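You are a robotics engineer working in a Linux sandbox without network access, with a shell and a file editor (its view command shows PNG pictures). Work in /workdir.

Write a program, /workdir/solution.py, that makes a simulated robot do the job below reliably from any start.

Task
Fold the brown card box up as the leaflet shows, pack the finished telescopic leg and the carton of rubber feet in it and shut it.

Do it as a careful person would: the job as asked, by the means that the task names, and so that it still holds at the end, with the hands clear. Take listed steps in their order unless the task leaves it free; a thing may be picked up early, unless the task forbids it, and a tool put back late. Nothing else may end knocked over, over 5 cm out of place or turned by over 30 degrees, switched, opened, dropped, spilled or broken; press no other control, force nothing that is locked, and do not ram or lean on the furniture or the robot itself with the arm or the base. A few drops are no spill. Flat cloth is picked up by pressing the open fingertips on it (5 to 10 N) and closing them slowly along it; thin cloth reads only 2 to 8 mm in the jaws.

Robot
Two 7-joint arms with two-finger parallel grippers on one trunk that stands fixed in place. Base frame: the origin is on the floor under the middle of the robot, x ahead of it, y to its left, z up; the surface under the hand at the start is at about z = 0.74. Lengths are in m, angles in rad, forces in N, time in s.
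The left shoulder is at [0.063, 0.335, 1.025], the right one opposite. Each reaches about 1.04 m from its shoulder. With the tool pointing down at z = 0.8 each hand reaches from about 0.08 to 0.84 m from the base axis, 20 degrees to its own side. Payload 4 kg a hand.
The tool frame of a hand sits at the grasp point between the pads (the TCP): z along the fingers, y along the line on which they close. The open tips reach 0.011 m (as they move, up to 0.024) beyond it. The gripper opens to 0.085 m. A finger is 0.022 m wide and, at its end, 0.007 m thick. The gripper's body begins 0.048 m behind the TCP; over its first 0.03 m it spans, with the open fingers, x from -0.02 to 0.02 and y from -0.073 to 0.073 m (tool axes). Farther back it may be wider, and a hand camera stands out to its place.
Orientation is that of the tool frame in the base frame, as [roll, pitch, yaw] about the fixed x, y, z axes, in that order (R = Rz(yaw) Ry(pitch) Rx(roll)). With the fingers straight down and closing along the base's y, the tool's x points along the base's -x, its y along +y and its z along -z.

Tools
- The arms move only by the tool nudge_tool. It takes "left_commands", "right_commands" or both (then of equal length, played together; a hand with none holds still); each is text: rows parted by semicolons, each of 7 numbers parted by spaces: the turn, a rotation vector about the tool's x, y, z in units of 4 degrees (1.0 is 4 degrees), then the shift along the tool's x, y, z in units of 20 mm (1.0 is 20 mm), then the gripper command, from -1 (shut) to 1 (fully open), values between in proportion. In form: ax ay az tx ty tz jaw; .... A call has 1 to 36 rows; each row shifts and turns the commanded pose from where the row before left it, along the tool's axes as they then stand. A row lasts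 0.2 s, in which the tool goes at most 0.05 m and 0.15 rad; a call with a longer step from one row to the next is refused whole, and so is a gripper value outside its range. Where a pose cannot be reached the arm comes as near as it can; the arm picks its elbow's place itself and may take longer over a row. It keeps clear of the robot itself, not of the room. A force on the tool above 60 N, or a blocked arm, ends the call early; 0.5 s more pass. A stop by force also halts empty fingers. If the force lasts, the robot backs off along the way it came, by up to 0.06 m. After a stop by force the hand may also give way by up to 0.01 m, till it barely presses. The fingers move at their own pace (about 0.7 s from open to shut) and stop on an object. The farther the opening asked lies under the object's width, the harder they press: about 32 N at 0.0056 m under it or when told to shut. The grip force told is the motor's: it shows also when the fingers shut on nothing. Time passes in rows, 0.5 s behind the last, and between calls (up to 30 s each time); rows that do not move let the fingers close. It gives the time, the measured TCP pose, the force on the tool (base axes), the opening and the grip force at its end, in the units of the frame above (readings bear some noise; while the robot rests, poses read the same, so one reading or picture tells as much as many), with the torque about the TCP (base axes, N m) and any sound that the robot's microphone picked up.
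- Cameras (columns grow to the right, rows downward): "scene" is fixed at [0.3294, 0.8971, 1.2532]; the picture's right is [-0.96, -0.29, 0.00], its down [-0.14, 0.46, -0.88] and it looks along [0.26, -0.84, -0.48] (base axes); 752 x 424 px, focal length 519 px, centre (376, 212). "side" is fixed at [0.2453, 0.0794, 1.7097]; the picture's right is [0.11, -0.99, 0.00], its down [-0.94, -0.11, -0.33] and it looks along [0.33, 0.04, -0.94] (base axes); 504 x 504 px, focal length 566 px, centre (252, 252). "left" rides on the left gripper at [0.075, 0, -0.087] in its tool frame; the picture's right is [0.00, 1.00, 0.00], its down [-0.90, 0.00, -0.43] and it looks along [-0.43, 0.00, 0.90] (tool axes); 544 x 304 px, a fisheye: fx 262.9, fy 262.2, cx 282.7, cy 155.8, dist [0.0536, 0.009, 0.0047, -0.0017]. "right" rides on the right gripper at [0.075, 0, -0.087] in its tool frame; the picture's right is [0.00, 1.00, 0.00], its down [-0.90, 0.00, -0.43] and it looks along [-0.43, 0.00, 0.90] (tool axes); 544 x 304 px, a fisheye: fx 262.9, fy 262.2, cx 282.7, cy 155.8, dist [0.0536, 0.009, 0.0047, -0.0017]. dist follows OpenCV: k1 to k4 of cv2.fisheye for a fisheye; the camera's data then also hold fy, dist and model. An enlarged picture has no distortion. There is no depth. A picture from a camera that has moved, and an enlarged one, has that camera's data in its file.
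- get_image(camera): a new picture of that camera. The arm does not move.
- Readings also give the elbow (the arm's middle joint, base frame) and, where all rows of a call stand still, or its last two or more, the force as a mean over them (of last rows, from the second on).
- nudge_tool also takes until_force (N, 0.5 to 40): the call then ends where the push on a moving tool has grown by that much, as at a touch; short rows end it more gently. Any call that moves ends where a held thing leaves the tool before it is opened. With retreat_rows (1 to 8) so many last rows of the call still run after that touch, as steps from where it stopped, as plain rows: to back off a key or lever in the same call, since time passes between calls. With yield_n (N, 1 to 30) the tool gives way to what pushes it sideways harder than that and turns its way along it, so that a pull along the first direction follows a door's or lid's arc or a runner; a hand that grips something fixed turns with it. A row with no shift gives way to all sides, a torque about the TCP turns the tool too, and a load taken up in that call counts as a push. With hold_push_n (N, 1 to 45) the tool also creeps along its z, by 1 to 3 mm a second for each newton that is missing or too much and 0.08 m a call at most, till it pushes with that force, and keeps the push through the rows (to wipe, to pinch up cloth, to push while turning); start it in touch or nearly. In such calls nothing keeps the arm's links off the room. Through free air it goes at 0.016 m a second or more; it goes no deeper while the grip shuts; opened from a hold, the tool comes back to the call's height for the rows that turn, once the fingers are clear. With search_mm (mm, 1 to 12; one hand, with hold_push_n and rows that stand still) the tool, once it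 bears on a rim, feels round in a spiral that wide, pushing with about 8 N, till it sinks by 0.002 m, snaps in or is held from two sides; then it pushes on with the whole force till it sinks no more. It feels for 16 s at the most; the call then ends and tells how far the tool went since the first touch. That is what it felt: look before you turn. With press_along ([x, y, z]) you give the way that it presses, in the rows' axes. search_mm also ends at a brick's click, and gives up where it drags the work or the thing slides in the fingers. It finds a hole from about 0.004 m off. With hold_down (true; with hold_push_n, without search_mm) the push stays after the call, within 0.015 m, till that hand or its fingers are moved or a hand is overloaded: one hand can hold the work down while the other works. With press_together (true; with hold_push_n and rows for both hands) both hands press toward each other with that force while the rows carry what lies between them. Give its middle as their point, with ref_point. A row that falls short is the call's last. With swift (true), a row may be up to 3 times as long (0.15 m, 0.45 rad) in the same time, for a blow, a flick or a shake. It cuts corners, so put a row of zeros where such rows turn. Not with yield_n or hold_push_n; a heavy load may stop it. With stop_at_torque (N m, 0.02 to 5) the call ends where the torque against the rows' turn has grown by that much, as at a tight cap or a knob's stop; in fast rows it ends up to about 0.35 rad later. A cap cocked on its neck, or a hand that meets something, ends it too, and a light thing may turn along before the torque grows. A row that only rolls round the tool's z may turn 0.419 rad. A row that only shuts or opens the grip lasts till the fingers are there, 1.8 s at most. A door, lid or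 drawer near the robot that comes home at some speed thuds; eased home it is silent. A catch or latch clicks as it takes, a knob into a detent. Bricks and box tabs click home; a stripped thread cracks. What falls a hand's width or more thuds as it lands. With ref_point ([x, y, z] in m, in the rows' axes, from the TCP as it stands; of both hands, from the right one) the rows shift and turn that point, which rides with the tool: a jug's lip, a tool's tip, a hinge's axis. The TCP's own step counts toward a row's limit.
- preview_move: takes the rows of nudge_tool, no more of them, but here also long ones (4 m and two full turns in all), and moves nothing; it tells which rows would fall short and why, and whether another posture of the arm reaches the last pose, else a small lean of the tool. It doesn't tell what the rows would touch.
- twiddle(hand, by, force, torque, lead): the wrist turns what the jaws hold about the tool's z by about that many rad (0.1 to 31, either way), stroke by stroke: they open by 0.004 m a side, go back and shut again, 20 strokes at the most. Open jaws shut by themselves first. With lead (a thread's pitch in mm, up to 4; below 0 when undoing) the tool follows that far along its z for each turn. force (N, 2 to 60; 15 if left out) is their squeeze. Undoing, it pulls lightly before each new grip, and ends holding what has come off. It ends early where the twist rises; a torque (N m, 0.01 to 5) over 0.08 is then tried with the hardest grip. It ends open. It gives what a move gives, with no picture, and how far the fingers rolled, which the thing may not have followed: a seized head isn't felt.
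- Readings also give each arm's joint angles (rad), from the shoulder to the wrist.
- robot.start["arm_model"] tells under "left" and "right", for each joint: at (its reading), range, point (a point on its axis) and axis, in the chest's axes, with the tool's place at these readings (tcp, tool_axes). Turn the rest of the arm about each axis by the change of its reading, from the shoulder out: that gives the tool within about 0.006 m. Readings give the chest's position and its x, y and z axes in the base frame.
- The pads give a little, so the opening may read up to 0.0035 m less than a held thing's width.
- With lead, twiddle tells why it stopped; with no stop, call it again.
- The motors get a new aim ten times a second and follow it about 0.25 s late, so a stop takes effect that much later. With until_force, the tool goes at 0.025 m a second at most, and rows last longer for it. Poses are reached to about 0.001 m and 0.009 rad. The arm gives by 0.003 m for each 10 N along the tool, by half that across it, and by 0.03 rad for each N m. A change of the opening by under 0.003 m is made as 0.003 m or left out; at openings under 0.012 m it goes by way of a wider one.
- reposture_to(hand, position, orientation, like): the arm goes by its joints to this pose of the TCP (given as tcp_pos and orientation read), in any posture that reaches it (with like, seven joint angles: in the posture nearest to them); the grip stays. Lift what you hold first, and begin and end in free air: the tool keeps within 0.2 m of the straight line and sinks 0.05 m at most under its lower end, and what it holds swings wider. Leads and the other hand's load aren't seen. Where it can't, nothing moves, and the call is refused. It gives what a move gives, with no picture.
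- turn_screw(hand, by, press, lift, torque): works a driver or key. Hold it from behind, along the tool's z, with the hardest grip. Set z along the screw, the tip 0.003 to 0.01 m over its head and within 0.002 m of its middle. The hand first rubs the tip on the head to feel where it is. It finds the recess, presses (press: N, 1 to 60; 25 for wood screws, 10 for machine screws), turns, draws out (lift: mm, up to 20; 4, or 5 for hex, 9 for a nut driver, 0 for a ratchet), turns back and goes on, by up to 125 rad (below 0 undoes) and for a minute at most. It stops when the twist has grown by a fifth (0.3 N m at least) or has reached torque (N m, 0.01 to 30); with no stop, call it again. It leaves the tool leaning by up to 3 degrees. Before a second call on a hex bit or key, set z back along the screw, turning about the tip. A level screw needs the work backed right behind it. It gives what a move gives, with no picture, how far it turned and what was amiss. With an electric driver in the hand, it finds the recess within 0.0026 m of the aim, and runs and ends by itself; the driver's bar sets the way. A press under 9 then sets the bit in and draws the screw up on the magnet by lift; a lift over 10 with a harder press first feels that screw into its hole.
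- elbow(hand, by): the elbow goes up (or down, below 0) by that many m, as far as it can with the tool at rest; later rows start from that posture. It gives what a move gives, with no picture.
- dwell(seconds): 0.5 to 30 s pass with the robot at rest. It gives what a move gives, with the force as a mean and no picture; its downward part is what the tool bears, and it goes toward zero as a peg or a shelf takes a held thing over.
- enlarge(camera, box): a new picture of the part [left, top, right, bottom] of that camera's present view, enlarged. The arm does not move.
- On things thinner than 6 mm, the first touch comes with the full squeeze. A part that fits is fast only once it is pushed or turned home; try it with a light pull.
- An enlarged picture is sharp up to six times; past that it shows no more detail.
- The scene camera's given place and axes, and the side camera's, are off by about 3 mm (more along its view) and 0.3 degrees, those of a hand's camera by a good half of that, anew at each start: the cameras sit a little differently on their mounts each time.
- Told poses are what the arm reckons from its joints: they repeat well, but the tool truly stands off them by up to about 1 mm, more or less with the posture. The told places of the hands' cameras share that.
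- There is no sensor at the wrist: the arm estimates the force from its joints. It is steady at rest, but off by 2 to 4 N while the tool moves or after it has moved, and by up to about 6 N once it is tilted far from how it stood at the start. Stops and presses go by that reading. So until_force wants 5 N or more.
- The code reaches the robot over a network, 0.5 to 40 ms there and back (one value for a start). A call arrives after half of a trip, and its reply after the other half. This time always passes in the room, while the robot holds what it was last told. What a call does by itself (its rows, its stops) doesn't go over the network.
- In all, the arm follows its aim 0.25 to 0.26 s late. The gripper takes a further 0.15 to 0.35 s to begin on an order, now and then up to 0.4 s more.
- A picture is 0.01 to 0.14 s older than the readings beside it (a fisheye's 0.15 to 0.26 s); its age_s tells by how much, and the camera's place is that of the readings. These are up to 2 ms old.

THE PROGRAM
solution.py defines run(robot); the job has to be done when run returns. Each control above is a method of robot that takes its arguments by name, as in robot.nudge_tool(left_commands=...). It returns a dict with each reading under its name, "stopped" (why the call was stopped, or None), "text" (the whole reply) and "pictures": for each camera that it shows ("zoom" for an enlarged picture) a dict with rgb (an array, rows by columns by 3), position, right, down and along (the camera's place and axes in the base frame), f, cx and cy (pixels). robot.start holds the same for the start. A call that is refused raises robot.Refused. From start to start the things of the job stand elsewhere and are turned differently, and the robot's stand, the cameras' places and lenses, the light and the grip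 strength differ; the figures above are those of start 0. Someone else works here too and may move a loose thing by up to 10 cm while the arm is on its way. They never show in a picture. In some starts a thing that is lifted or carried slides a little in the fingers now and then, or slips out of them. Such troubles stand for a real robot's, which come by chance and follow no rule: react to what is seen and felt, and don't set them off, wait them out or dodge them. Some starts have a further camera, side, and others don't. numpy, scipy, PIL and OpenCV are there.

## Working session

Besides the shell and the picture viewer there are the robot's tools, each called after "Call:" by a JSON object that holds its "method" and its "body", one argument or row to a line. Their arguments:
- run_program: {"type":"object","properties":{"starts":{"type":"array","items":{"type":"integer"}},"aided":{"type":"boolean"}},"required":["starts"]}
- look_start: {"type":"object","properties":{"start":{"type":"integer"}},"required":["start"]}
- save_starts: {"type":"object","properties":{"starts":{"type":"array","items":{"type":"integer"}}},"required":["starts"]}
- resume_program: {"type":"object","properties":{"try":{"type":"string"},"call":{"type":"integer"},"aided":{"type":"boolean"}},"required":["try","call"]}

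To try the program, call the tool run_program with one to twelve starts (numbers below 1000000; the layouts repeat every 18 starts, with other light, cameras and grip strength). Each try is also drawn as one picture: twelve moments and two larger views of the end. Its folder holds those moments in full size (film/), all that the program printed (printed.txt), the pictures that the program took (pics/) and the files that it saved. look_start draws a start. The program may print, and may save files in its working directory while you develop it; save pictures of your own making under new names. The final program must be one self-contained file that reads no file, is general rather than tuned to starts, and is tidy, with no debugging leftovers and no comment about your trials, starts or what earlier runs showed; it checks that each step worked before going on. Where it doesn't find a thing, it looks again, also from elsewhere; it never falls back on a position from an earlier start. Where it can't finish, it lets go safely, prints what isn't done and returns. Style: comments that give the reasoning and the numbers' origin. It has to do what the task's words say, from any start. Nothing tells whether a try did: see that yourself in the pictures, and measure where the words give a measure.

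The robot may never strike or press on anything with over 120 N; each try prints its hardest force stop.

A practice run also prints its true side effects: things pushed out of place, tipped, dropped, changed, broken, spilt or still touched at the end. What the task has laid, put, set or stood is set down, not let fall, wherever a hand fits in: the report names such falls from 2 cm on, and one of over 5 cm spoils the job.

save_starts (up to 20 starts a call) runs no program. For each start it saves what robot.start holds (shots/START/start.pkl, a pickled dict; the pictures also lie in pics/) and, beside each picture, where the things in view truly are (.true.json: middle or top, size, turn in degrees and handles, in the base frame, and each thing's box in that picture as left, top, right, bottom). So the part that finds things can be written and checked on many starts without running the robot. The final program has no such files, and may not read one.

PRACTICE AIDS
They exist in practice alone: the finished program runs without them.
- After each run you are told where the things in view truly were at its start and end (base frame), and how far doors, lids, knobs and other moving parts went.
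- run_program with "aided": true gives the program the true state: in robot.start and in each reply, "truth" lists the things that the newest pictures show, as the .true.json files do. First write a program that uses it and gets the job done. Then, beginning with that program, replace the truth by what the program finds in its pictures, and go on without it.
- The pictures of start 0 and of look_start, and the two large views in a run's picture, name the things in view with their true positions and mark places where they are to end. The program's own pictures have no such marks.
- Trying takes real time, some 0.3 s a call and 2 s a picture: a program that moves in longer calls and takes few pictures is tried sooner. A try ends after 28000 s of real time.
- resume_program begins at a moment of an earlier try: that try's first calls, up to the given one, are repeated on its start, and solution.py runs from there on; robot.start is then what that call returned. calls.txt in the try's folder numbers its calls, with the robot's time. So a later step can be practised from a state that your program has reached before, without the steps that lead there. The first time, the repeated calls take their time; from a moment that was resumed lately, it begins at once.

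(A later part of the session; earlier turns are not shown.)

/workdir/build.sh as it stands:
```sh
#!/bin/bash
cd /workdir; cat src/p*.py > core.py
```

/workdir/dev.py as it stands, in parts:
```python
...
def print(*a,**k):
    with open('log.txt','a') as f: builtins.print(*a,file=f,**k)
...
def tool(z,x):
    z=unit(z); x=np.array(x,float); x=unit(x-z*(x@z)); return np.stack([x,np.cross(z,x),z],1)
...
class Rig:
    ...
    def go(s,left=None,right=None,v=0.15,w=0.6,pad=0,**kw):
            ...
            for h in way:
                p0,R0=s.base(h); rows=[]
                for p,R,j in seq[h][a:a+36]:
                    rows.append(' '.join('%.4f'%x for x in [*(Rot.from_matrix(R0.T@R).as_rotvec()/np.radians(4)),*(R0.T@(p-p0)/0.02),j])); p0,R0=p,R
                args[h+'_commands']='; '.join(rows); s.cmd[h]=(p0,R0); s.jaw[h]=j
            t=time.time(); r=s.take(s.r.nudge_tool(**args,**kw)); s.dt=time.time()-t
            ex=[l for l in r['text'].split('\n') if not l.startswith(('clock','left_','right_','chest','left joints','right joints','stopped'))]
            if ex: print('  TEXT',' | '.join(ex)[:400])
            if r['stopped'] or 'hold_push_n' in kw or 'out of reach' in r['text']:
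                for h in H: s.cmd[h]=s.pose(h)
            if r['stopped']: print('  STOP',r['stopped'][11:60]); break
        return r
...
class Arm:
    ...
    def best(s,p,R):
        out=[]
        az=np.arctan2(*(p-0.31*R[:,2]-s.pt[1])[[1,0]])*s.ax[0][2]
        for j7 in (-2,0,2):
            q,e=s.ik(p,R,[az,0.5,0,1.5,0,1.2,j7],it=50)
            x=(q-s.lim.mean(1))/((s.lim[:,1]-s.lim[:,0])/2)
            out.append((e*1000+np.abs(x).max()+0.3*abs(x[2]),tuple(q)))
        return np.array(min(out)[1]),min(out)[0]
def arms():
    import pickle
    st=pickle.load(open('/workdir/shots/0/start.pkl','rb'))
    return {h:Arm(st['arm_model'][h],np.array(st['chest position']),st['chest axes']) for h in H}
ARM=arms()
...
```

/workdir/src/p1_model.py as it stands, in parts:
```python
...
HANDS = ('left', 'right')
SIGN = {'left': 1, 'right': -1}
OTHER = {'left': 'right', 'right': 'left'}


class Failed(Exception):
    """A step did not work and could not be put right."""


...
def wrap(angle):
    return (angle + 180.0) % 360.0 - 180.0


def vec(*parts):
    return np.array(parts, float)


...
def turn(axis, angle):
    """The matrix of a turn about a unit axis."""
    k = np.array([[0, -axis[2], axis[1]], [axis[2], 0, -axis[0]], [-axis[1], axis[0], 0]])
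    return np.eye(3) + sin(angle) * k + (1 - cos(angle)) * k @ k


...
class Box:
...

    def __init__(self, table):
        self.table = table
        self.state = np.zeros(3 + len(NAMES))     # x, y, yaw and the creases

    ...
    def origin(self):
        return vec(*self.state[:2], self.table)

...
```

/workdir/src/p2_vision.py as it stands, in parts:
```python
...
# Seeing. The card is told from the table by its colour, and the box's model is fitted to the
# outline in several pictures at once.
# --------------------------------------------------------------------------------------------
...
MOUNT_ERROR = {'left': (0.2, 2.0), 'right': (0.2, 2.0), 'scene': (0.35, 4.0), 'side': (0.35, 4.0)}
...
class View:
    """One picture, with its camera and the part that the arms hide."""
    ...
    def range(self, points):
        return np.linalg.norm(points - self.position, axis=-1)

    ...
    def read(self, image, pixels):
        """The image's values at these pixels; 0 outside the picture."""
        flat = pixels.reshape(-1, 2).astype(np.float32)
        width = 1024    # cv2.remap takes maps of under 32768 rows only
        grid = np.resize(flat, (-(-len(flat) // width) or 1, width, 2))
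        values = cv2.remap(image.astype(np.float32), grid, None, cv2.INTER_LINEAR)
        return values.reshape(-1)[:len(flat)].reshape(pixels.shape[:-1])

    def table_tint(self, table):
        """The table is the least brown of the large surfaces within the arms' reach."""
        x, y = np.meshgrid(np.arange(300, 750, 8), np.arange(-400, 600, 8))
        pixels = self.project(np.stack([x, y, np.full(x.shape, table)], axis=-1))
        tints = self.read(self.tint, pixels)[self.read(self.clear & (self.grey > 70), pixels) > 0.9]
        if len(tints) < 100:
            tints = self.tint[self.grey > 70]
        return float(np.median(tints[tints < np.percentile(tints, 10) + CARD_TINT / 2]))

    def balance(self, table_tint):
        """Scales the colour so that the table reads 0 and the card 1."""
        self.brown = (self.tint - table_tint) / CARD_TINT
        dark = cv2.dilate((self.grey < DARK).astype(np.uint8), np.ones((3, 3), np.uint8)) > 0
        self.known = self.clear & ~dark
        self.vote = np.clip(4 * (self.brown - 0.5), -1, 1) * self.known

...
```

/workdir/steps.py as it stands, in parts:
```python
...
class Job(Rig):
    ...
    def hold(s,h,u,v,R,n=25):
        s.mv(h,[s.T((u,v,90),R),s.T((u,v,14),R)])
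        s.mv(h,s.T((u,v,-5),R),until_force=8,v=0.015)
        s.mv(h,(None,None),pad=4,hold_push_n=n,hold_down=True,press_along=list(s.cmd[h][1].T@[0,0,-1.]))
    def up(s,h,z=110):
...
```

View /workdir/v1.png

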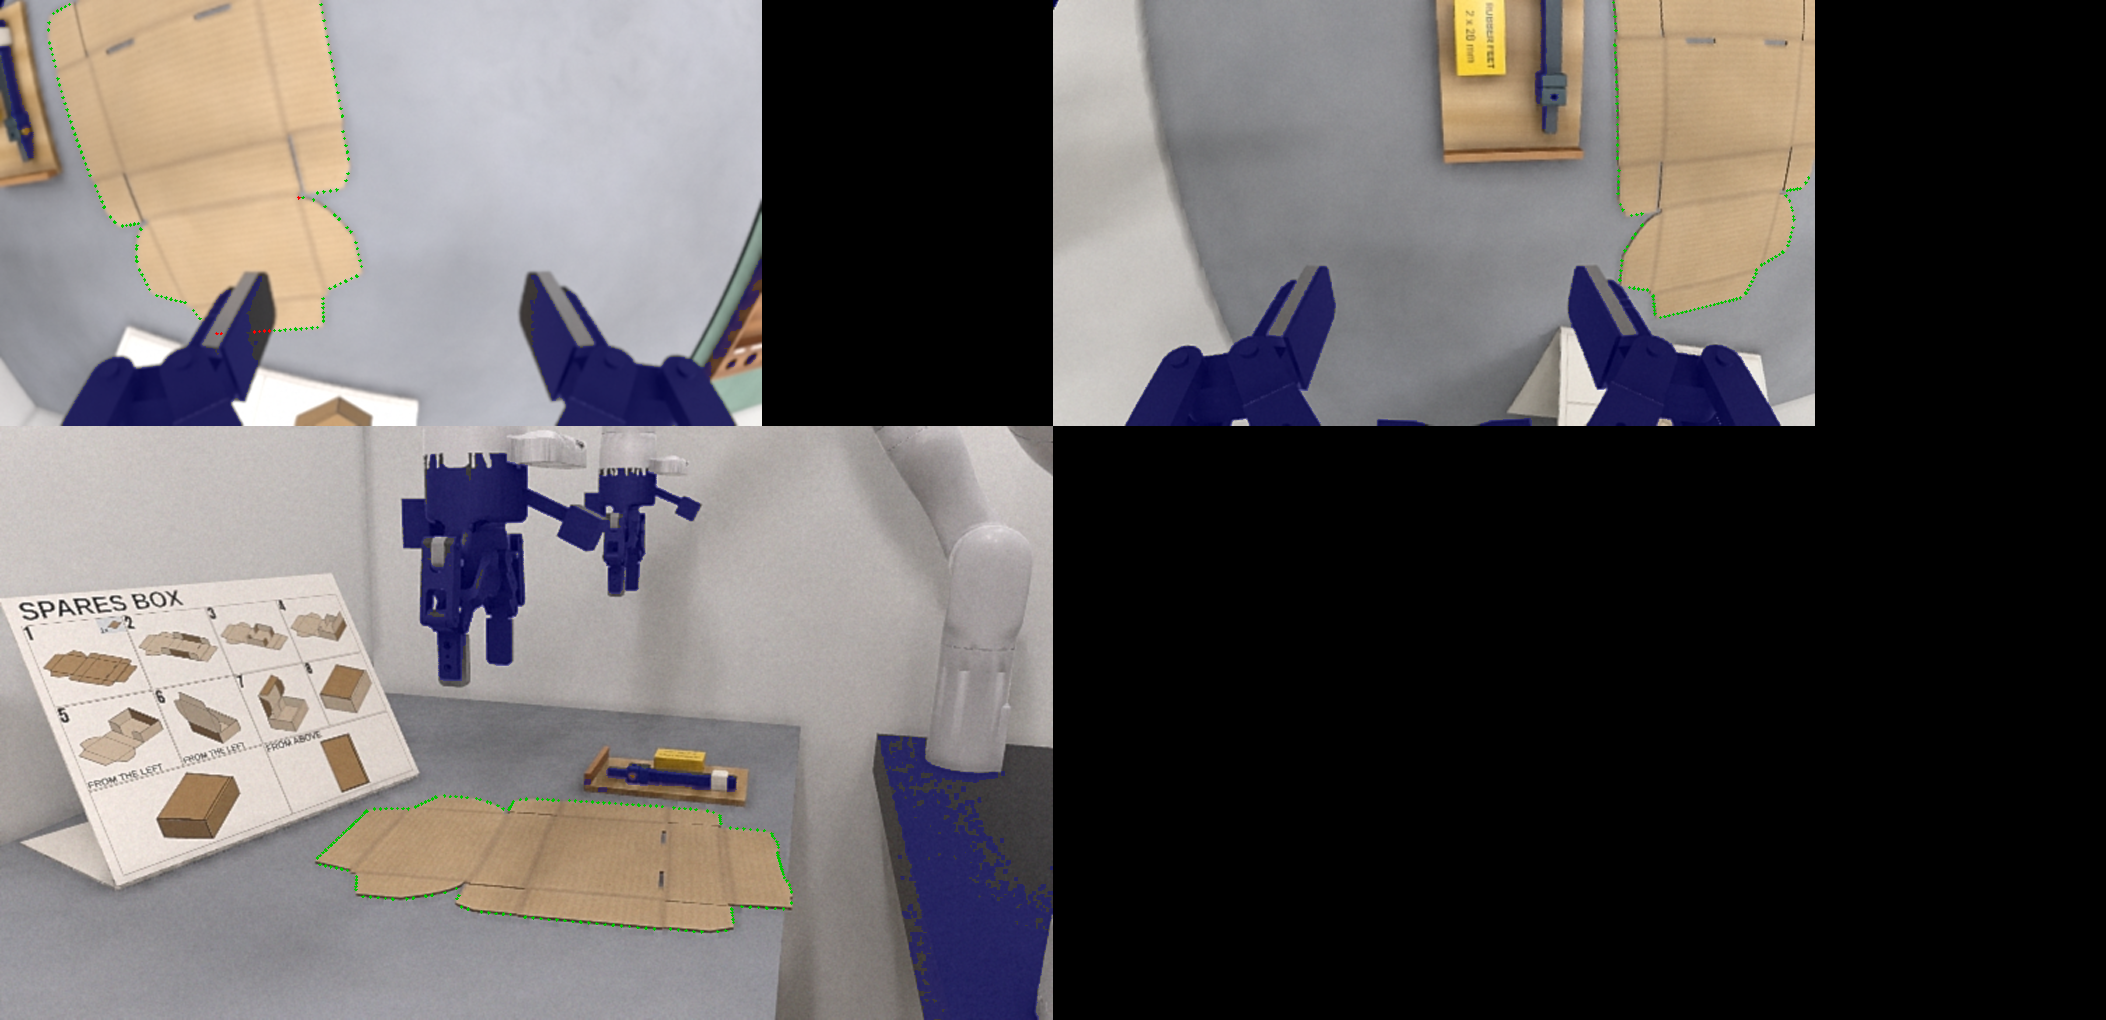

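```bash
cd /workdir
grep -v 'STOP.*changed' runs/028_start8/log.txt | cut -c1-170 | head -16; echo; grep -v 'STOP.*changed' runs/025_start8/log.txt | cut -c1-190 | tail -24; echo; cut -c1-170 runs/026_start8/log.txt; cut -c1-170 runs/027_start8/log.txt | head -24
```

```text
pinch w9.7 L(40.8 -0.2 6.1)F(-4 3 29) R(-63.8 -44.8 24.2)F(-1 -2 0) box 0 0 1 8 0 
moved w9.7 L(173.1 105.9 124.4)F(2 -1 -2) R(-63.3 -44.6 26.2)F(0 -0 -0) box 0 0 3 0 0 
a45 w10.8 L(158.3 51.5 5.9)F(-6 1 28) R(-15.8 -46.0 111.0)F(-9 -1 2) box 17 -2 53 1 40 bw=29.6 llw=1.5 l=10.1
open w30.4 L(158.6 51.5 5.9)F(-6 1 29) R(-45.1 -45.3 71.6)F(1 -1 0) box 2 -1 11 1 8 bw=7.8 llw=1.4
free w30.4 L(158.6 51.5 5.9)F(-6 1 29) R(-22.2 -45.1 127.2)F(1 0 -1) box 2 -1 11 1 8 bw=7.8 llw=1.4
60 w0.0 L(160.4 51.6 6.1)F(-3 2 28) R(-15.9 -45.8 107.3)F(-14 -7 17) box 25 -3 51 1 48 bw=47.6 llw=1.4
90 w0.0 L(160.5 51.6 6.1)F(-3 2 29) R(71.9 -44.4 135.3)F(0 -4 25) box 67 -2 68 1 87 bw=87.5 llw=1.4
free w0.0 L(160.7 51.7 6.1)F(-4 1 32) R(-57.9 -46.1 68.6)F(2 0 -0) box 13 -2 36 1 31 bw=30.6 llw=1.4
edge L(157.9 52.1 6.1)F(-4 1 31) R(197.4 -148.2 0.1)F(0 -1 0) box 10 1 36 1 31 bw=30.6 llw=1.4
pry L(158.1 52.2 6.1)F(-4 2 31) R(198.3 -145.1 16.3)F(-1 -10 -1) box 10 1 36 1 31 bw=30.6 llw=1.4 rlw=21.0
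set L(158.1 52.2 6.1)F(-3 2 30) R(197.3 -148.5 20.8)F(0 0 0) box 10 1 36 1 31 bw=30.6 llw=1.4 rlw=3.9
edge L(158.2 52.2 6.1)F(-3 1 31) R(197.9 -147.9 0.2)F(-0 -1 -0) box 10 1 36 1 31 bw=30.6 llw=1.4 rlw=3.8
pry L(158.2 52.3 6.1)F(-3 2 31) R(199.6 -127.0 32.5)F(0 -5 2) box 11 1 36 1 31 bw=30.6 llw=1.4 rlw=59.0
fold L(158.1 52.1 5.9)F(-3 1 31) R(197.7 -70.4 22.6)F(-0 0 3) box 11 1 36 1 31 bw=30.6 llw=1.4 rlw=148.5
free L(158.1 52.1 5.9)F(-3 2 31) R(198.4 -127.5 24.8)F(1 1 -0) box 11 1 36 1 31 bw=30.7 llw=1.4 rlw=87.1

edge L(-43.4 9.4 5.8)F(-8 5 40) R(-113.8 -109.4 0.0)F(-1 -2 0) box 0 0 1 9 0 lbe=87.4 lfe=85.5 ls=85.3 rbe=87.1 rfe=87.1 rs=84.3
pry L(-42.9 10.3 5.8)F(-7 6 40) R(-109.7 -107.9 18.7)F(-4 -14 -5) box 1 0 1 8 0 fw=21.9 lbe=87.4 lfe=85.5 ls=85.3 rbe=87.1 rfe=87.1 rs=84.3
set L(-42.6 10.5 5.8)F(-6 6 41) R(-112.5 -115.9 9.0)F(0 -0 -1) box 1 0 1 8 0 fw=8.1 lbe=87.4 lfe=85.5 ls=85.3 rbe=87.1 rfe=87.1 rs=84.3
edge L(-43.6 9.5 5.8)F(-6 6 40) R(-110.2 -109.2 0.2)F(1 -1 -0) box 0 0 1 8 0 fw=7.5 lbe=87.4 lfe=85.5 ls=85.3 rbe=87.1 rfe=87.1 rs=84.3
pry L(-43.4 9.7 5.7)F(-6 7 40) R(-76.9 -108.6 36.7)F(-6 -15 1) box 0 0 1 8 0 fw=70.7 lbe=87.4 lfe=86.8 ls=85.0 rbe=87.1 rfe=87.1 rs=84.3
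set L(-43.0 9.9 5.7)F(-6 7 40) R(-97.1 -116.7 26.3)F(0 1 -0) box 1 0 1 8 0 fw=37.5 lbe=87.4 lfe=85.6 ls=85.0 rbe=87.1 rfe=87.1 rs=84.2
start L(41.1 -0.3 5.8)F(-6 5 31) R(-216.1 -0.2 56.2)F(0 0 -0) box 0 0 1 8 0 fw=37.3 lfe=85.5 ls=85.0 rfe=87.0 rs=84.2
91 15 w50.0 G0 L(41.7 -0.6 5.8)F(-5 4 30) R(-85.0 0.1 91.2)F(-1 -0 -1) box 1 -1 1 8 0 fw=90.5 iw=6.9 lfe=90.4 ls=84.6 rfe=90.5 rs=84.2 wt=7.9
91 30 w54.7 G0 L(41.8 -0.7 5.8)F(-5 4 30) R(-76.6 0.2 87.1)F(-3 -1 2) box 1 -1 1 8 0 fw=90.6 iw=12.0 lfe=91.4 ls=84.6 rfe=91.4 rs=84.2 wt=13.9
91 45 w55.6 G0 L(41.9 -0.7 5.8)F(-5 4 30) R(-66.2 0.2 81.8)F(-2 -0 2) box 1 -1 1 8 0 fw=90.7 iw=13.5 lfe=93.4 ls=84.5 rfe=93.2 rs=84.1 wt=24.9
91 60 w55.2 G1 L(41.9 -0.7 5.8)F(-5 4 30) R(-58.6 0.3 72.1)F(-2 -1 2) box 1 -1 1 8 0 fw=90.7 iw=13.5 lfe=93.4 ls=84.5 rfe=93.5 rs=84.1 wt=41.3
90 75 w55.6 G0 L(41.9 -0.7 5.8)F(-5 4 30) R(-50.0 -0.1 63.6)F(-3 -1 2) box 1 -1 1 8 0 fw=90.9 iw=13.2 lfe=96.2 ls=84.4 rfe=96.0 rs=84.1 wt=54.5
89 85 w56.0 G0 L(42.0 -0.7 5.8)F(-5 4 30) R(-47.0 0.1 58.3)F(-2 -2 3) box 1 -1 1 8 0 fw=91.0 iw=13.2 lfe=97.5 ls=84.5 rfe=97.5 rs=84.5 wt=61.7
88 95 w56.0 G1 L(42.0 -0.7 5.8)F(-5 4 30) R(-46.7 0.2 54.5)F(-2 -2 4) box 1 -1 1 8 0 fw=91.0 iw=15.5 lfe=98.7 ls=85.0 rfe=98.7 rs=85.0 wt=67.0
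88 105 w53.2 G2 L(42.0 -0.7 5.8)F(-5 4 30) R(-47.1 0.4 50.3)F(0 -1 5) box 1 -1 1 8 0 fw=90.8 iw=23.9 lfe=98.2 ls=86.0 rfe=98.2 rs=86.0 wt=69.5
90 120 w46.3 G1 L(42.0 -0.8 5.8)F(-5 4 30) R(-47.0 0.4 39.3)F(-0 0 3) box 1 -1 1 8 0 fw=90.6 iw=35.7 lfe=94.4 ls=87.9 rfe=94.4 rs=87.9 wt=77.9
90 135 w39.2 G1 L(42.0 -0.9 5.5)F(-5 4 30) R(-48.9 0.4 32.6)F(1 0 2) box 1 -1 1 8 0 fw=87.7 iw=34.9 lfe=89.6 ls=89.4 rfe=89.6 rs=89.4 wt=93.0
90 150 w30.4 G2 L(42.0 -0.9 5.5)F(-5 4 30) R(-52.4 0.7 25.7)F(0 -1 4) box 1 -1 1 8 0 fw=88.7 iw=45.9 lfe=89.7 ls=90.0 rfe=89.9 rs=90.0 wt=97.3
  STOP row 1 (right hand): the held thing left the tool;
90 160 w23.9 G3 L(42.0 -0.9 5.5)F(-5 4 30) R(-55.2 0.3 21.3)F(0 1 -0) box 1 -1 1 8 0 fw=88.8 iw=58.6 lfe=89.5 ls=90.0 rfe=89.5 rs=90.0 wt=97.1
90 170 w21.6 G13 L(42.0 -0.9 5.5)F(-5 4 30) R(-56.4 0.3 20.3)F(4 -0 5) box 1 -1 1 8 0 fw=88.9 iw=63.7 lfe=89.6 ls=90.0 rfe=89.6 rs=90.0 wt=96.4
90 180 w21.1 G21 L(42.0 -1.0 5.5)F(-5 4 30) R(-56.6 0.3 20.3)F(7 -0 7) box 1 -1 1 8 0 fw=88.9 iw=66.0 lfe=89.6 ls=90.0 rfe=89.6 rs=90.0 wt=94.7
90 180 w21.1 G20 L(42.0 -1.0 5.5)F(-5 4 30) R(-56.6 0.3 20.3)F(2 -2 8) box 1 -1 1 8 0 fw=88.9 iw=66.3 lfe=89.6 ls=90.0 rfe=89.6 rs=90.0 wt=94.5
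free L(42.1 -1.0 5.5)F(-5 4 29) R(-60.7 -0.1 93.0)F(-1 -1 -2) box 2 -1 1 8 0 fw=51.9 iw=35.6 lfe=85.6 ls=87.3 rfe=87.2 rs=86.6 wt=54.9

at w30.4 G2 L(41.0 0.1 6.1)F(-5 4 30) R(-53.2 1.2 25.6)F(0 -1 4) box 0 0 1 8 0 fw=88.7 iw=45.9 lfe=89.7 ls=90.0 rfe=89.8 rs=90.0 wt=97.3
gap34 w34.9 G2 L(41.0 0.1 6.1)F(-5 4 30) R(-51.3 -0.1 15.5)F(2 1 3) box 0 0 1 8 0 fw=89.2 iw=49.7 lfe=89.6 ls=90.0 rfe=89.6 rs=90.0 wt=97.2
gap31 w31.6 G1 L(41.0 0.1 6.1)F(-5 4 30) R(-52.5 -0.2 11.8)F(1 0 3) box 0 0 1 8 0 fw=89.2 iw=55.1 lfe=89.6 ls=90.0 rfe=89.6 rs=90.0 wt=97.3
gap27 w28.4 G2 L(41.0 0.1 6.1)F(-5 4 30) R(-55.2 -0.5 7.5)F(3 0 2) box 0 0 1 8 0 fw=89.1 iw=62.1 lfe=89.6 ls=90.0 rfe=89.6 rs=90.0 wt=97.3
gap22 w26.5 G9 L(41.1 -0.0 6.1)F(-5 4 30) R(-54.8 -0.6 7.4)F(4 -0 2) box 0 0 1 8 0 fw=88.9 iw=63.7 lfe=89.6 ls=90.0 rfe=89.6 rs=90.0 wt=96.3
gap17 w23.2 G12 L(41.1 -0.0 6.1)F(-5 4 30) R(-56.4 -0.6 7.5)F(5 -0 2) box 0 0 1 8 0 fw=88.8 iw=75.4 lfe=89.5 ls=90.0 rfe=89.5 rs=89.9 wt=88.1
gap12 w18.8 G14 L(41.1 -0.0 6.1)F(-5 4 30) R(-58.7 -0.6 7.7)F(4 -0 3) box 0 0 1 8 0 fw=88.9 iw=91.1 lfe=89.6 ls=90.0 rfe=89.5 rs=89.7 wt=77.9
gap6 w14.4 G16 L(41.0 -0.1 6.1)F(-5 4 30) R(-60.7 -0.5 7.8)F(5 1 3) box 0 0 1 8 0 fw=89.4 iw=102.9 lfe=89.6 ls=89.9 rfe=89.6 rs=89.7 wt=71.2
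gap0 w12.5 G12 L(41.0 -0.1 6.1)F(-5 3 30) R(-61.7 -0.6 8.0)F(4 0 3) box 0 0 1 8 0 fw=89.7 iw=106.4 lfe=89.6 ls=89.9 rfe=89.6 rs=89.7 wt=69.8
wait w9.2 G22 L(41.0 -0.1 6.1)F(-5 4 30) R(-63.3 -0.7 7.7)F(3 -1 2) box 0 -1 1 8 0 fw=89.9 iw=109.0 lfe=89.6 ls=89.9 rfe=89.6 rs=89.6 wt=71.1
up w9.2 G22 L(41.0 -0.1 6.1)F(-5 3 30) R(-63.3 -0.7 7.7)F(5 0 0) box 0 -1 1 8 0 fw=89.9 iw=108.8 lfe=89.6 ls=89.9 rfe=89.6 rs=89.6 wt=71.4
up w9.2 G22 L(41.0 -0.2 6.1)F(-5 4 30) R(-63.3 -0.7 7.7)F(6 1 -5) box 0 -1 1 8 0 fw=89.9 iw=108.7 lfe=89.6 ls=89.9 rfe=89.6 rs=89.6 wt=71.5
up w9.2 G22 L(41.0 -0.3 6.2)F(-5 3 30) R(-63.3 -0.9 8.7)F(7 2 -6) box 0 -1 2 8 0 fw=89.9 iw=108.6 lfe=89.6 ls=89.9 rfe=89.6 rs=89.6 wt=71.5
free L(41.0 -0.4 6.1)F(-5 3 29) R(-65.2 -0.2 103.4)F(-1 0 -1) box 1 -1 1 8 0 fw=89.6 iw=102.7 lfe=89.6 ls=89.9 rfe=89.6 rs=89.6 wt=76.3
  TEXT heard: click, click
  STOP row 6 (right hand): the force on the tool changed
touch w0.0 G17 L(40.8 -0.1 6.1)F(-5 3 30) R(-61.9 0.3 56.8)F(1 0 1) box 0 0 1 8 0 fw=89.5 iw=98.6 wt=80.6
press w0.0 G16 L(40.8 -0.1 6.1)F(-4 3 30) R(-62.0 0.3 56.6)F(1 -0 4) box 0 0 1 8 0 fw=89.6 iw=98.6 wt=80.6
press w0.0 G13 L(40.8 -0.2 6.1)F(-4 3 29) R(-61.5 0.3 56.4)F(-1 -2 9) box 0 0 1 8 0 fw=90.0 iw=98.4 wt=80.7
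press w0.0 G12 L(40.9 -0.2 6.1)F(-4 3 29) R(-60.5 0.4 56.1)F(-2 -3 14) box 0 0 1 8 0 fw=90.5 iw=97.9 wt=81.3
press w0.0 G12 L(40.9 -0.2 6.1)F(-4 3 29) R(-60.4 0.5 55.7)F(-2 -4 18) box 0 0 1 8 0 fw=90.5 iw=94.3 wt=84.9
clock: 280.9
left_tcp_pos: [0.5211, 0.1622, 0.7687]
left_orientation: [3.137, 0.344, 0.143]
left_contact_force: [-4.7, 2.7, 29.0]
left_still pressing with: 30
left_torque: [-0.1, -0.06, 0.23]
left_gripper_width: 0.0
left_grasp_force: 11.8
left_joint angles: [0.148, 0.983, -0.216, 1.307, 0.033, 1.175, -0.459]
left_elbow: [0.406, 0.2839, 1.259]
right_tcp_pos: [0.4128, 0.1473, 0.8197]
right_orientation: [3.141, 0.002, -1.43]
right_contact_force: [-1.5, -4.3, 17.6]
right_torque: [-0.23, 0.06, 0.13]
right_gripper_width: 0.0
right_grasp_force: 11.8
right_joint angles: [1.026, 0.885, 0.192, 1.239, -0.175, 1.033, -2.244]
```

```bash
cd /workdir && cut -c1-200 runs/039_start8/log.txt; python3 - <<'E'
import sys; sys.path.insert(0,'/workdir')
from dev import *
import builtins
for h,p,x in (('left',(.45,.26,.98),(0,1,0)),('left',(.45,.26,.98),(1,0,0)),('right',(.43,-.04,.98),(0,-1,0)),('right',(.43,-.04,.98),(1,0,0)),('right',(.43,.2,.8),(0,-1,0)),('left',(.7,.2,.8),(1,0,0))):
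    q,c=ARM[h].best(np.array(p),tool((0,0,-1),x)); builtins.print(h,p,x,q.round(2))
builtins.print(ARM['left'].lim)
E
tail -5 runs/039_start8/calls.txt | cut -c1-200
```

```text
 l q[-0.05  1.1   0.34  0.8  -0.42  1.52 -1.94] e[0.43 0.36 1.21] r q[ 0.32  1.02 -0.3   1.3  -0.54  1.08 -1.05] e[ 0.4  -0.22  1.25] D [[580, 474, 434], [582, 469, 442], [749, 497, 362]]
b90 L(118.1 -9.7 142.0)F(-1 1 1) R(-59.3 -80.6 62.9)F(-5 0 16) box 0 0 2 40 0 bw=84.6 llw=87.1 l=5.8 lf=57.3 rlw=86.9
 l q[ 0.07  0.83  0.3   1.25 -0.45  1.55 -1.98] e[0.37 0.31 1.31] r q[ 0.32  1.02 -0.3   1.3  -0.54  1.08 -1.05] e[ 0.4  -0.22  1.25] D [[541, 494, 472], [541, 448, 435], [622, 378, 215]]
l38 L(50.8 -9.8 101.8)F(1 1 1) R(-59.2 -80.6 62.9)F(-5 0 16) box 0 0 1 40 0 bw=90.5 llw=87.1 l=36.3 lf=57.1 rlw=86.9
l63 L(34.4 -9.6 66.4)F(0 0 2) R(-59.2 -80.6 62.9)F(-4 0 15) box 0 0 1 40 0 bw=90.5 llw=87.8 l=61.5 lf=57.1 rlw=87.5
 l q[ 0.11  0.89  0.24  1.48 -0.53  1.37 -1.91] e[0.39 0.3  1.29] r q[ 0.32  1.02 -0.3   1.3  -0.54  1.08 -1.05] e[ 0.4  -0.22  1.25] D [[525, 470, 458], [525, 404, 363], [611, 367, 133]]
off L(34.8 -9.0 66.4)F(0 1 1) R(-60.3 -86.5 75.0)F(-0 2 -1) box 0 0 1 40 0 bw=90.5 llw=87.8 l=61.5 lf=57.1 rlw=87.5
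pre L(34.7 -9.3 66.5)F(1 1 0) R(-111.3 -9.1 100.6)F(-0 1 -1) box 0 0 1 40 0 bw=90.5 llw=87.8 l=61.4 lf=57.1 rlw=87.5
 l q[ 0.11  0.89  0.24  1.49 -0.53  1.37 -1.91] e[0.39 0.3  1.29] r q[ 1.31  0.57  0.33  1.83 -0.15  0.44 -1.8 ] e[ 0.13 -0.11  1.38] D [[482, 258, 257], [495, 301, 301], [700, 412, 168]]
f-76 L(34.8 -9.1 66.4)F(0 1 1) R(-76.7 -9.1 94.1)F(-0 2 -1) box 0 0 1 40 0 bw=90.5 llw=87.8 l=61.4 lf=59.3 rlw=87.5
f-68 L(35.0 -9.1 66.3)F(1 1 0) R(-69.2 -9.3 86.4)F(-2 1 -0) box 1 0 1 40 0 bw=90.3 llw=87.8 l=62.3 lf=73.8 rlw=87.5
f-58 L(35.7 -9.1 66.5)F(3 1 1) R(-60.2 -8.9 81.0)F(-3 2 -1) box 3 0 1 40 0 bw=89.9 llw=87.8 l=62.9 lf=89.3 rlw=87.5
f-47 L(36.8 -9.1 67.2)F(4 1 2) R(-50.3 -8.8 79.2)F(-6 1 -1) box 3 0 1 40 0 bw=88.3 llw=87.8 l=63.9 lf=109.8 rlw=87.5
l67 L(35.4 -9.5 65.3)F(2 -0 5) R(-51.3 -9.3 72.3)F(-5 2 -2) box 4 0 1 40 0 bw=87.9 llw=87.8 l=67.8 lf=111.4 rlw=87.5
l71 L(35.1 -9.5 63.5)F(4 -0 5) R(-52.8 -9.5 66.4)F(-4 1 -3) box 4 0 1 40 0 bw=87.0 llw=87.8 l=72.1 lf=108.2 rlw=87.6
l76 L(34.7 -9.8 60.3)F(3 2 4) R(-55.8 -9.7 62.6)F(-5 1 -2) box 4 0 1 40 0 bw=86.2 llw=87.9 l=77.7 lf=100.1 rlw=87.7
out L(33.5 -9.7 59.4)F(0 1 3) R(-83.7 -9.0 80.4)F(1 -0 -1) box -1 0 1 40 0 bw=86.3 llw=87.9 l=78.7 lf=94.4 rlw=87.7
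l78 L(33.1 -9.9 58.2)F(-1 -2 4) R(-83.7 -9.0 80.5)F(1 -0 -1) box -2 -1 1 40 0 bw=86.5 llw=87.9 l=80.3 lf=94.1 rlw=87.7
l84 L(33.6 -9.2 55.2)F(1 1 3) R(-83.8 -9.1 80.4)F(1 -0 -1) box -3 0 1 40 0 bw=87.0 llw=87.9 l=85.3 lf=92.4 rlw=87.8
l90 L(32.3 -9.8 51.6)F(2 -1 0) R(-83.8 -9.1 80.4)F(1 -0 -1) box -3 -1 1 40 0 bw=87.5 llw=88.0 l=91.7 lf=87.9 rlw=87.9
l94 L(33.2 -10.1 49.6)F(-1 -0 1) R(-83.8 -9.1 80.4)F(1 0 -1) box -3 -2 1 40 0 bw=87.7 llw=88.0 l=94.3 lf=85.5 rlw=88.0
rel L(39.4 -8.8 55.1)F(-0 -1 -0) R(-83.8 -9.1 80.4)F(1 0 -1) box -3 -1 1 40 0 bw=87.7 llw=88.0 l=94.5 lf=85.3 rlw=88.0
free L(49.5 -9.4 115.1)F(1 -0 1) R(-83.8 -9.1 80.4)F(1 0 -1) box -3 -1 1 40 0 bw=87.7 llw=88.0 l=94.5 lf=85.3 rlw=88.0
left (0.45, 0.26, 0.98) (0, 1, 0) [ 0.2   0.28  0.03  1.76 -0.01  1.11 -1.73]
left (0.45, 0.26, 0.98) (1, 0, 0) [ 0.17  0.28 -0.    1.76  0.    1.11 -0.17]
right (0.43, -0.04, 0.98) (0, -1, 0) [ 0.74  0.44  0.12  1.52 -0.05  1.19 -2.19]
right (0.43, -0.04, 0.98) (1, 0, 0) [ 0.63  0.44 -0.05  1.51  0.02  1.19 -0.68]
right (0.43, 0.2, 0.8) (0, -1, 0) [ 1.06  1.04  0.26  0.98 -0.25  1.15 -2.4 ]
left (0.7, 0.2, 0.8) (1, 0, 0) [ 0.2   1.05  0.    0.93 -0.    1.16 -0.2 ]
[[-3.0543  3.0543]
 [-2.1991  2.1991]
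 [-3.0543  3.0543]
 [ 0.0349  2.5307]
 [-3.0543  3.0543]
 [-2.042   2.042 ]
 [-3.0543  3.0543]]
293 497.2 s nudge_tool
294 498.5 s nudge_tool
295 514.0 s dwell
296 514.0 s get_image
297 514.1 s enlarge
```

```bash
cd /workdir && cat >> src/p2_vision.py <<'E'


class Eyes:
    """Takes pictures, and keeps each camera's mounting error and colour cast."""

    def __init__(self, robot, arms):
        self.robot, self.arms = robot, arms
        self.fixed = [name for name in ('scene', 'side') if name in robot.start['pictures']]
        self.mounts = {name: np.zeros(6) for name in MOUNT_ERROR}
        self.tints = {}

    def view(self, name, picture):
        view = View(name, picture, self.mounts[name], self.arms.spheres(name))
        if name not in self.tints:
            self.tints[name] = view.table_tint(TABLE)
        view.balance(self.tints[name])
        return view

    def look(self, *names):
        self.arms.settle()
        return [self.view(name, self.robot.get_image(camera=name)['pictures'][name])
                for name in names]
E
cat > src/p3_motion.py <<'E'


# --------------------------------------------------------------------------------------------
# Moving. A pose is that of the point midway between the fingertips, which is what touches.
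# --------------------------------------------------------------------------------------------

OPEN = 85.0           # the gripper's full opening
PAD = 11.0            # half the width of a finger
ROW = 0.2             # seconds
MAX_ROWS = 36


def tip_reach(gap):
    """How far the tips stand beyond the TCP: the fingers swing on an arc as they open."""
    return np.interp(gap, [0, 20, 40, 60, 85], [24, 23.8, 22, 18.6, 11])


def hand_axes(camera, lean=0.0, toward=None):
    """Fingers down, the camera on the side `camera`, the wrist leaning `toward` (or that way)."""
    toward = camera if toward is None else toward
    return turn(np.cross(Z, toward), lean) @ np.stack([camera, np.cross(camera, Z), -Z], axis=1)


class Pose:
    def __init__(self, tip, axes, gap=0.0):
        self.tip, self.axes, self.gap = np.array(tip, float), axes, gap

    @property
    def tcp(self):
        return self.tip - self.axes[:, 2] * tip_reach(self.gap)

    def shifted(self, by):
        return Pose(self.tip + by, self.axes, self.gap)

    def at_height(self, height):
        return Pose((*self.tip[:2], TABLE + height), self.axes, self.gap)

    def opened(self, gap):
        """Another opening, with the TCP where it is."""
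        return Pose(self.tcp + self.axes[:, 2] * tip_reach(gap), self.axes, gap)


class Arms:
    """Turns poses into rows. Rows are relative, so the commanded poses are tracked here."""

    def __init__(self, robot):
        self.robot, self.now = robot, robot.start
        self.aim = {hand: self.measured(hand) for hand in HANDS}
        self.pressing = set()     # hands that keep up a push (hold_down)
        self.heard = ''

    def measured(self, hand):
        axes = Rotation.from_euler('xyz', self.now[f'{hand}_orientation']).as_matrix()
        gap = float(np.clip(self.width(hand), 0, OPEN))
        return Pose(1000 * vec(*self.now[f'{hand}_tcp_pos']) + axes[:, 2] * tip_reach(gap),
                    axes, gap)

    def width(self, hand):
        return 1000 * self.now[f'{hand}_gripper_width']

    def force(self, hand):
        return vec(*self.now[f'{hand}_contact_force'])

    def height(self, hand):
        return self.measured(hand).tip[2] - TABLE

    def sync(self, *hands):
        """Takes the measured poses as the commanded ones; the asked openings stay."""
        for hand in hands:
            self.aim[hand] = self.measured(hand).opened(self.aim[hand].gap)

    def take(self, reply):
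        self.now = reply
        self.heard += ''.join(line for line in reply['text'].split('\n') if 'heard' in line)

    def wait(self, seconds):
        self.take(self.robot.dwell(seconds=seconds))

    def settle(self):
        """A hand camera's picture is up to 0.26 s older than the pose that comes with it."""
        self.wait(0.5)

    def _rows(self, ways, speed, spin, still):
        """Rows for the hands, in step with each other, and the pose after each row."""
        last = {hand: self.aim[hand] for hand in ways}
        rows = {hand: [] for hand in ways}
        for targets in zip(*ways.values()):
            goals = dict(zip(ways, targets))
            turns = {hand: Rotation.from_matrix(last[hand].axes.T @ goal.axes).as_rotvec()
                     for hand, goal in goals.items()}
            count = max(max(np.linalg.norm(goal.tcp - last[hand].tcp) / speed,
                            np.degrees(np.linalg.norm(turns[hand])) / spin)
                        for hand, goal in goals.items())
            count = max(1, int(np.ceil(count / ROW - 1e-6)))
            for hand, goal in goals.items():
                begin, shift = last[hand], (goal.tcp - last[hand].tcp) / count
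                axes = begin.axes
                for k in range(1, count + 1):
                    # The rows' units: 4 degrees, 20 mm, and -1 to 1 from shut to open.
                    numbers = [*np.degrees(turns[hand]) / count / 4, *axes.T @ shift / 20,
                               2 * goal.gap / OPEN - 1]
                    axes = begin.axes @ Rotation.from_rotvec(turns[hand] * k / count).as_matrix()
                    tip = begin.tcp + k * shift + axes[:, 2] * tip_reach(goal.gap)
                    rows[hand].append((numbers, Pose(tip, axes, goal.gap)))
                last[hand] = goal
        for hand, goal in last.items():
            rows[hand] += [([0] * 6 + [2 * goal.gap / OPEN - 1], goal)] * still
        return rows

    def move_both(self, ways, speed=150.0, spin=35.0, still=0, **options):
        """Moves hands through lists of poses, at mm/s and degrees/s. True if force stopped it."""
        rows = self._rows(ways, speed, spin, still)
        self.pressing -= set(ways)
        for first in range(0, len(next(iter(rows.values()))), MAX_ROWS):
            commands = {}
            for hand in ways:
                part = rows[hand][first:first + MAX_ROWS]
                commands[f'{hand}_commands'] = '; '.join(
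                    ' '.join(f'{number:.4f}' for number in numbers) for numbers, _ in part)
                self.aim[hand] = part[-1][1]
            self.take(self.robot.nudge_tool(**commands, **options))
            stopped, short = self.now['stopped'], 'out of reach' in self.now['text']
            if stopped or short or 'hold_push_n' in options:
                self.sync(*HANDS)     # the robot, too, starts afresh from where the hands are
            if stopped and 'until_force' in options and 'changed' in stopped:
                return True
            if stopped and 'left the tool' in stopped:
                raise Slipped(stopped)
            if stopped or short:
                raise Disturbed(stopped or 'a pose is out of reach')
        return False

    def move(self, hand, *way, **options):
        return self.move_both({hand: way}, **options)

    def shift(self, hand, by, **options):
        return self.move(hand, self.aim[hand].shifted(by), **options)

    def set_gap(self, hand, gap):
        """The fingers take up to 0.75 s to start and 0.7 s to travel."""
        self.move(hand, self.aim[hand].opened(gap), still=5)

    def feel(self, hand, by, force=6.0, speed=12.0):
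        """Creeps along `by` until it touches; says whether it did."""
        return self.shift(hand, by, until_force=force, speed=speed)

    def press(self, hand, force):
        """Keeps pushing straight down until this hand is moved again."""
        self.move(hand, self.aim[hand], still=4, hold_push_n=force, hold_down=True,
                  press_along=[float(part) for part in self.aim[hand].axes.T @ -Z])
        self.pressing.add(hand)

    def rise(self, hand, height):
        """Straight up. A pressing hand's aim lies 0.6 mm/N under it, so it is read anew."""
        if hand in self.pressing:
            self.shift(hand, 32 * Z, speed=80)
            self.sync(hand)
        if self.aim[hand].tip[2] < TABLE + height - 1:
            self.move(hand, self.aim[hand].at_height(height))

    def reposture(self, hand, pose):
        """Goes to the pose with the elbow up, right over the line from shoulder to wrist.

        Joint 1 then points at the hand and joint 7 counts the camera's side from that line,
        which keeps it away from its stops.
        """
        shoulder, sense = self.shoulder(hand), np.sign(self.model(hand)['axis'][0][2])
        bearing = np.arctan2(*(pose.tcp - shoulder)[1::-1])
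        roll = np.radians(wrap(np.degrees(np.arctan2(*pose.axes[1::-1, 0]) - bearing)))
        self.take(self.robot.reposture_to(
            hand=hand, position=[float(part) for part in pose.tcp / 1000],
            orientation=[float(a) for a in Rotation.from_matrix(pose.axes).as_euler('xyz')],
            like=[float(sense * bearing), 0.5, 0.0, 1.5, 0.0, 1.2, float(sense * roll)]))
        self.sync(hand)

    def model(self, hand):
        return self.robot.start['arm_model'][hand]

    def shoulder(self, hand):
        return 1000 * (vec(*self.now['chest position'])
                       + vec(*self.model(hand)['point'][1]) @ np.array(self.now['chest axes']))

    def spheres(self, camera):
        """Balls that cover the arms and hands, to blank them out of a camera's pictures."""
        balls = []
        for hand in HANDS:
            pose = self.measured(hand)
            across, along, down = pose.axes.T
            for side in (-1, 1):
                finger = pose.tip + side * (pose.gap / 2 + 4) * along
                balls += [(finger - back * down, 13) for back in (6, 18, 30, 42)]
            if hand == camera:
                continue
            wrist, elbow = pose.tcp - 310 * down, 1000 * vec(*self.now[f'{hand}_elbow'])
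            balls += [(pose.tcp - 60 * down + side * 35 * along, 35) for side in (-1, 1)]
            balls += [(pose.tcp - 87 * down + 75 * across, 28)]
            for a, b in ((pose.tcp - 110 * down, wrist), (wrist, elbow),
                         (elbow, self.shoulder(hand))):
                balls += [(a + (b - a) * share, 62) for share in np.linspace(0, 1, 9)]
        return balls
E
python3 - <<'E'
s=open('/workdir/src/p1_model.py').read()
s=s.replace('''class Failed(Exception):
    """A step did not work and could not be put right."""
''','''TABLE = 740.0         # height of the table's top


class Failed(Exception):
    """A step did not work and could not be put right."""


class Disturbed(Exception):
    """Something is not where it was expected; the step has to be begun again."""


class Slipped(Disturbed):
    """The robot reports that a held thing has left the fingers."""
''').replace("OTHER = {'left': 'right', 'right': 'left'}\n\n\nTABLE","OTHER = {'left': 'right', 'right': 'left'}\nTABLE")
s=s.replace("    def __init__(self, table):\n        self.table = table\n","    def __init__(self):\n").replace("self.table)","TABLE)")
open('/workdir/src/p1_model.py','w').write(s)
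s=open('/workdir/src/p2_vision.py').read()
s=s.replace("def table_tint(self, table):","def table_tint(self):").replace("np.full(x.shape, table)","np.full(x.shape, TABLE)").replace("view.table_tint(TABLE)","view.table_tint()")
open('/workdir/src/p2_vision.py','w').write(s)
E
./build.sh
cat > solution.py <<'E'
import sys,pickle; sys.path.insert(0,'/workdir')
from core import *
def run(robot):
    arms=Arms(robot); eyes=Eyes(robot,arms); out=[]
    def keep(vs):
        for v in vs: out.append((v.name,v.camera,arms.spheres(v.name)))
    keep([eyes.view(n,robot.start['pictures'][n]) for n in ('left','right','scene')])
    arms.reposture('left',Pose((450,260,TABLE+230),hand_axes(Y),OPEN))
    arms.reposture('right',Pose((450,-60,TABLE+230),hand_axes(-Y),OPEN))
    print(arms.now['left_joint angles'],arms.now['right_joint angles'])
    arms.move_both({h:[arms.aim[h].opened(0)] for h in HANDS},still=5)
    keep(eyes.look('left','right','scene'))
    arms.move_both({'left':[Pose((480,260,TABLE+230),hand_axes(X))],'right':[Pose((480,-100,TABLE+230),hand_axes(X))]})
    keep(eyes.look('left','right'))
    pickle.dump((out,robot.start.get('truth'),arms.now.get('truth')),open('survey.pkl','wb'))
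E
grep -h STOP runs/0[23]*/log.txt | sed 's/row [0-9]*//' | sort | uniq -c; df -h /workdir | tail -1
```

```text
     26   STOP  (left hand): the force on the tool changed 
      1   STOP  (right hand): the arm was blocked (upper ar
     27   STOP  (right hand): the force on the tool changed
      7   STOP  (right hand): the held thing left the tool;
/dev/vda        252G  1.8G   80G   3% /
```

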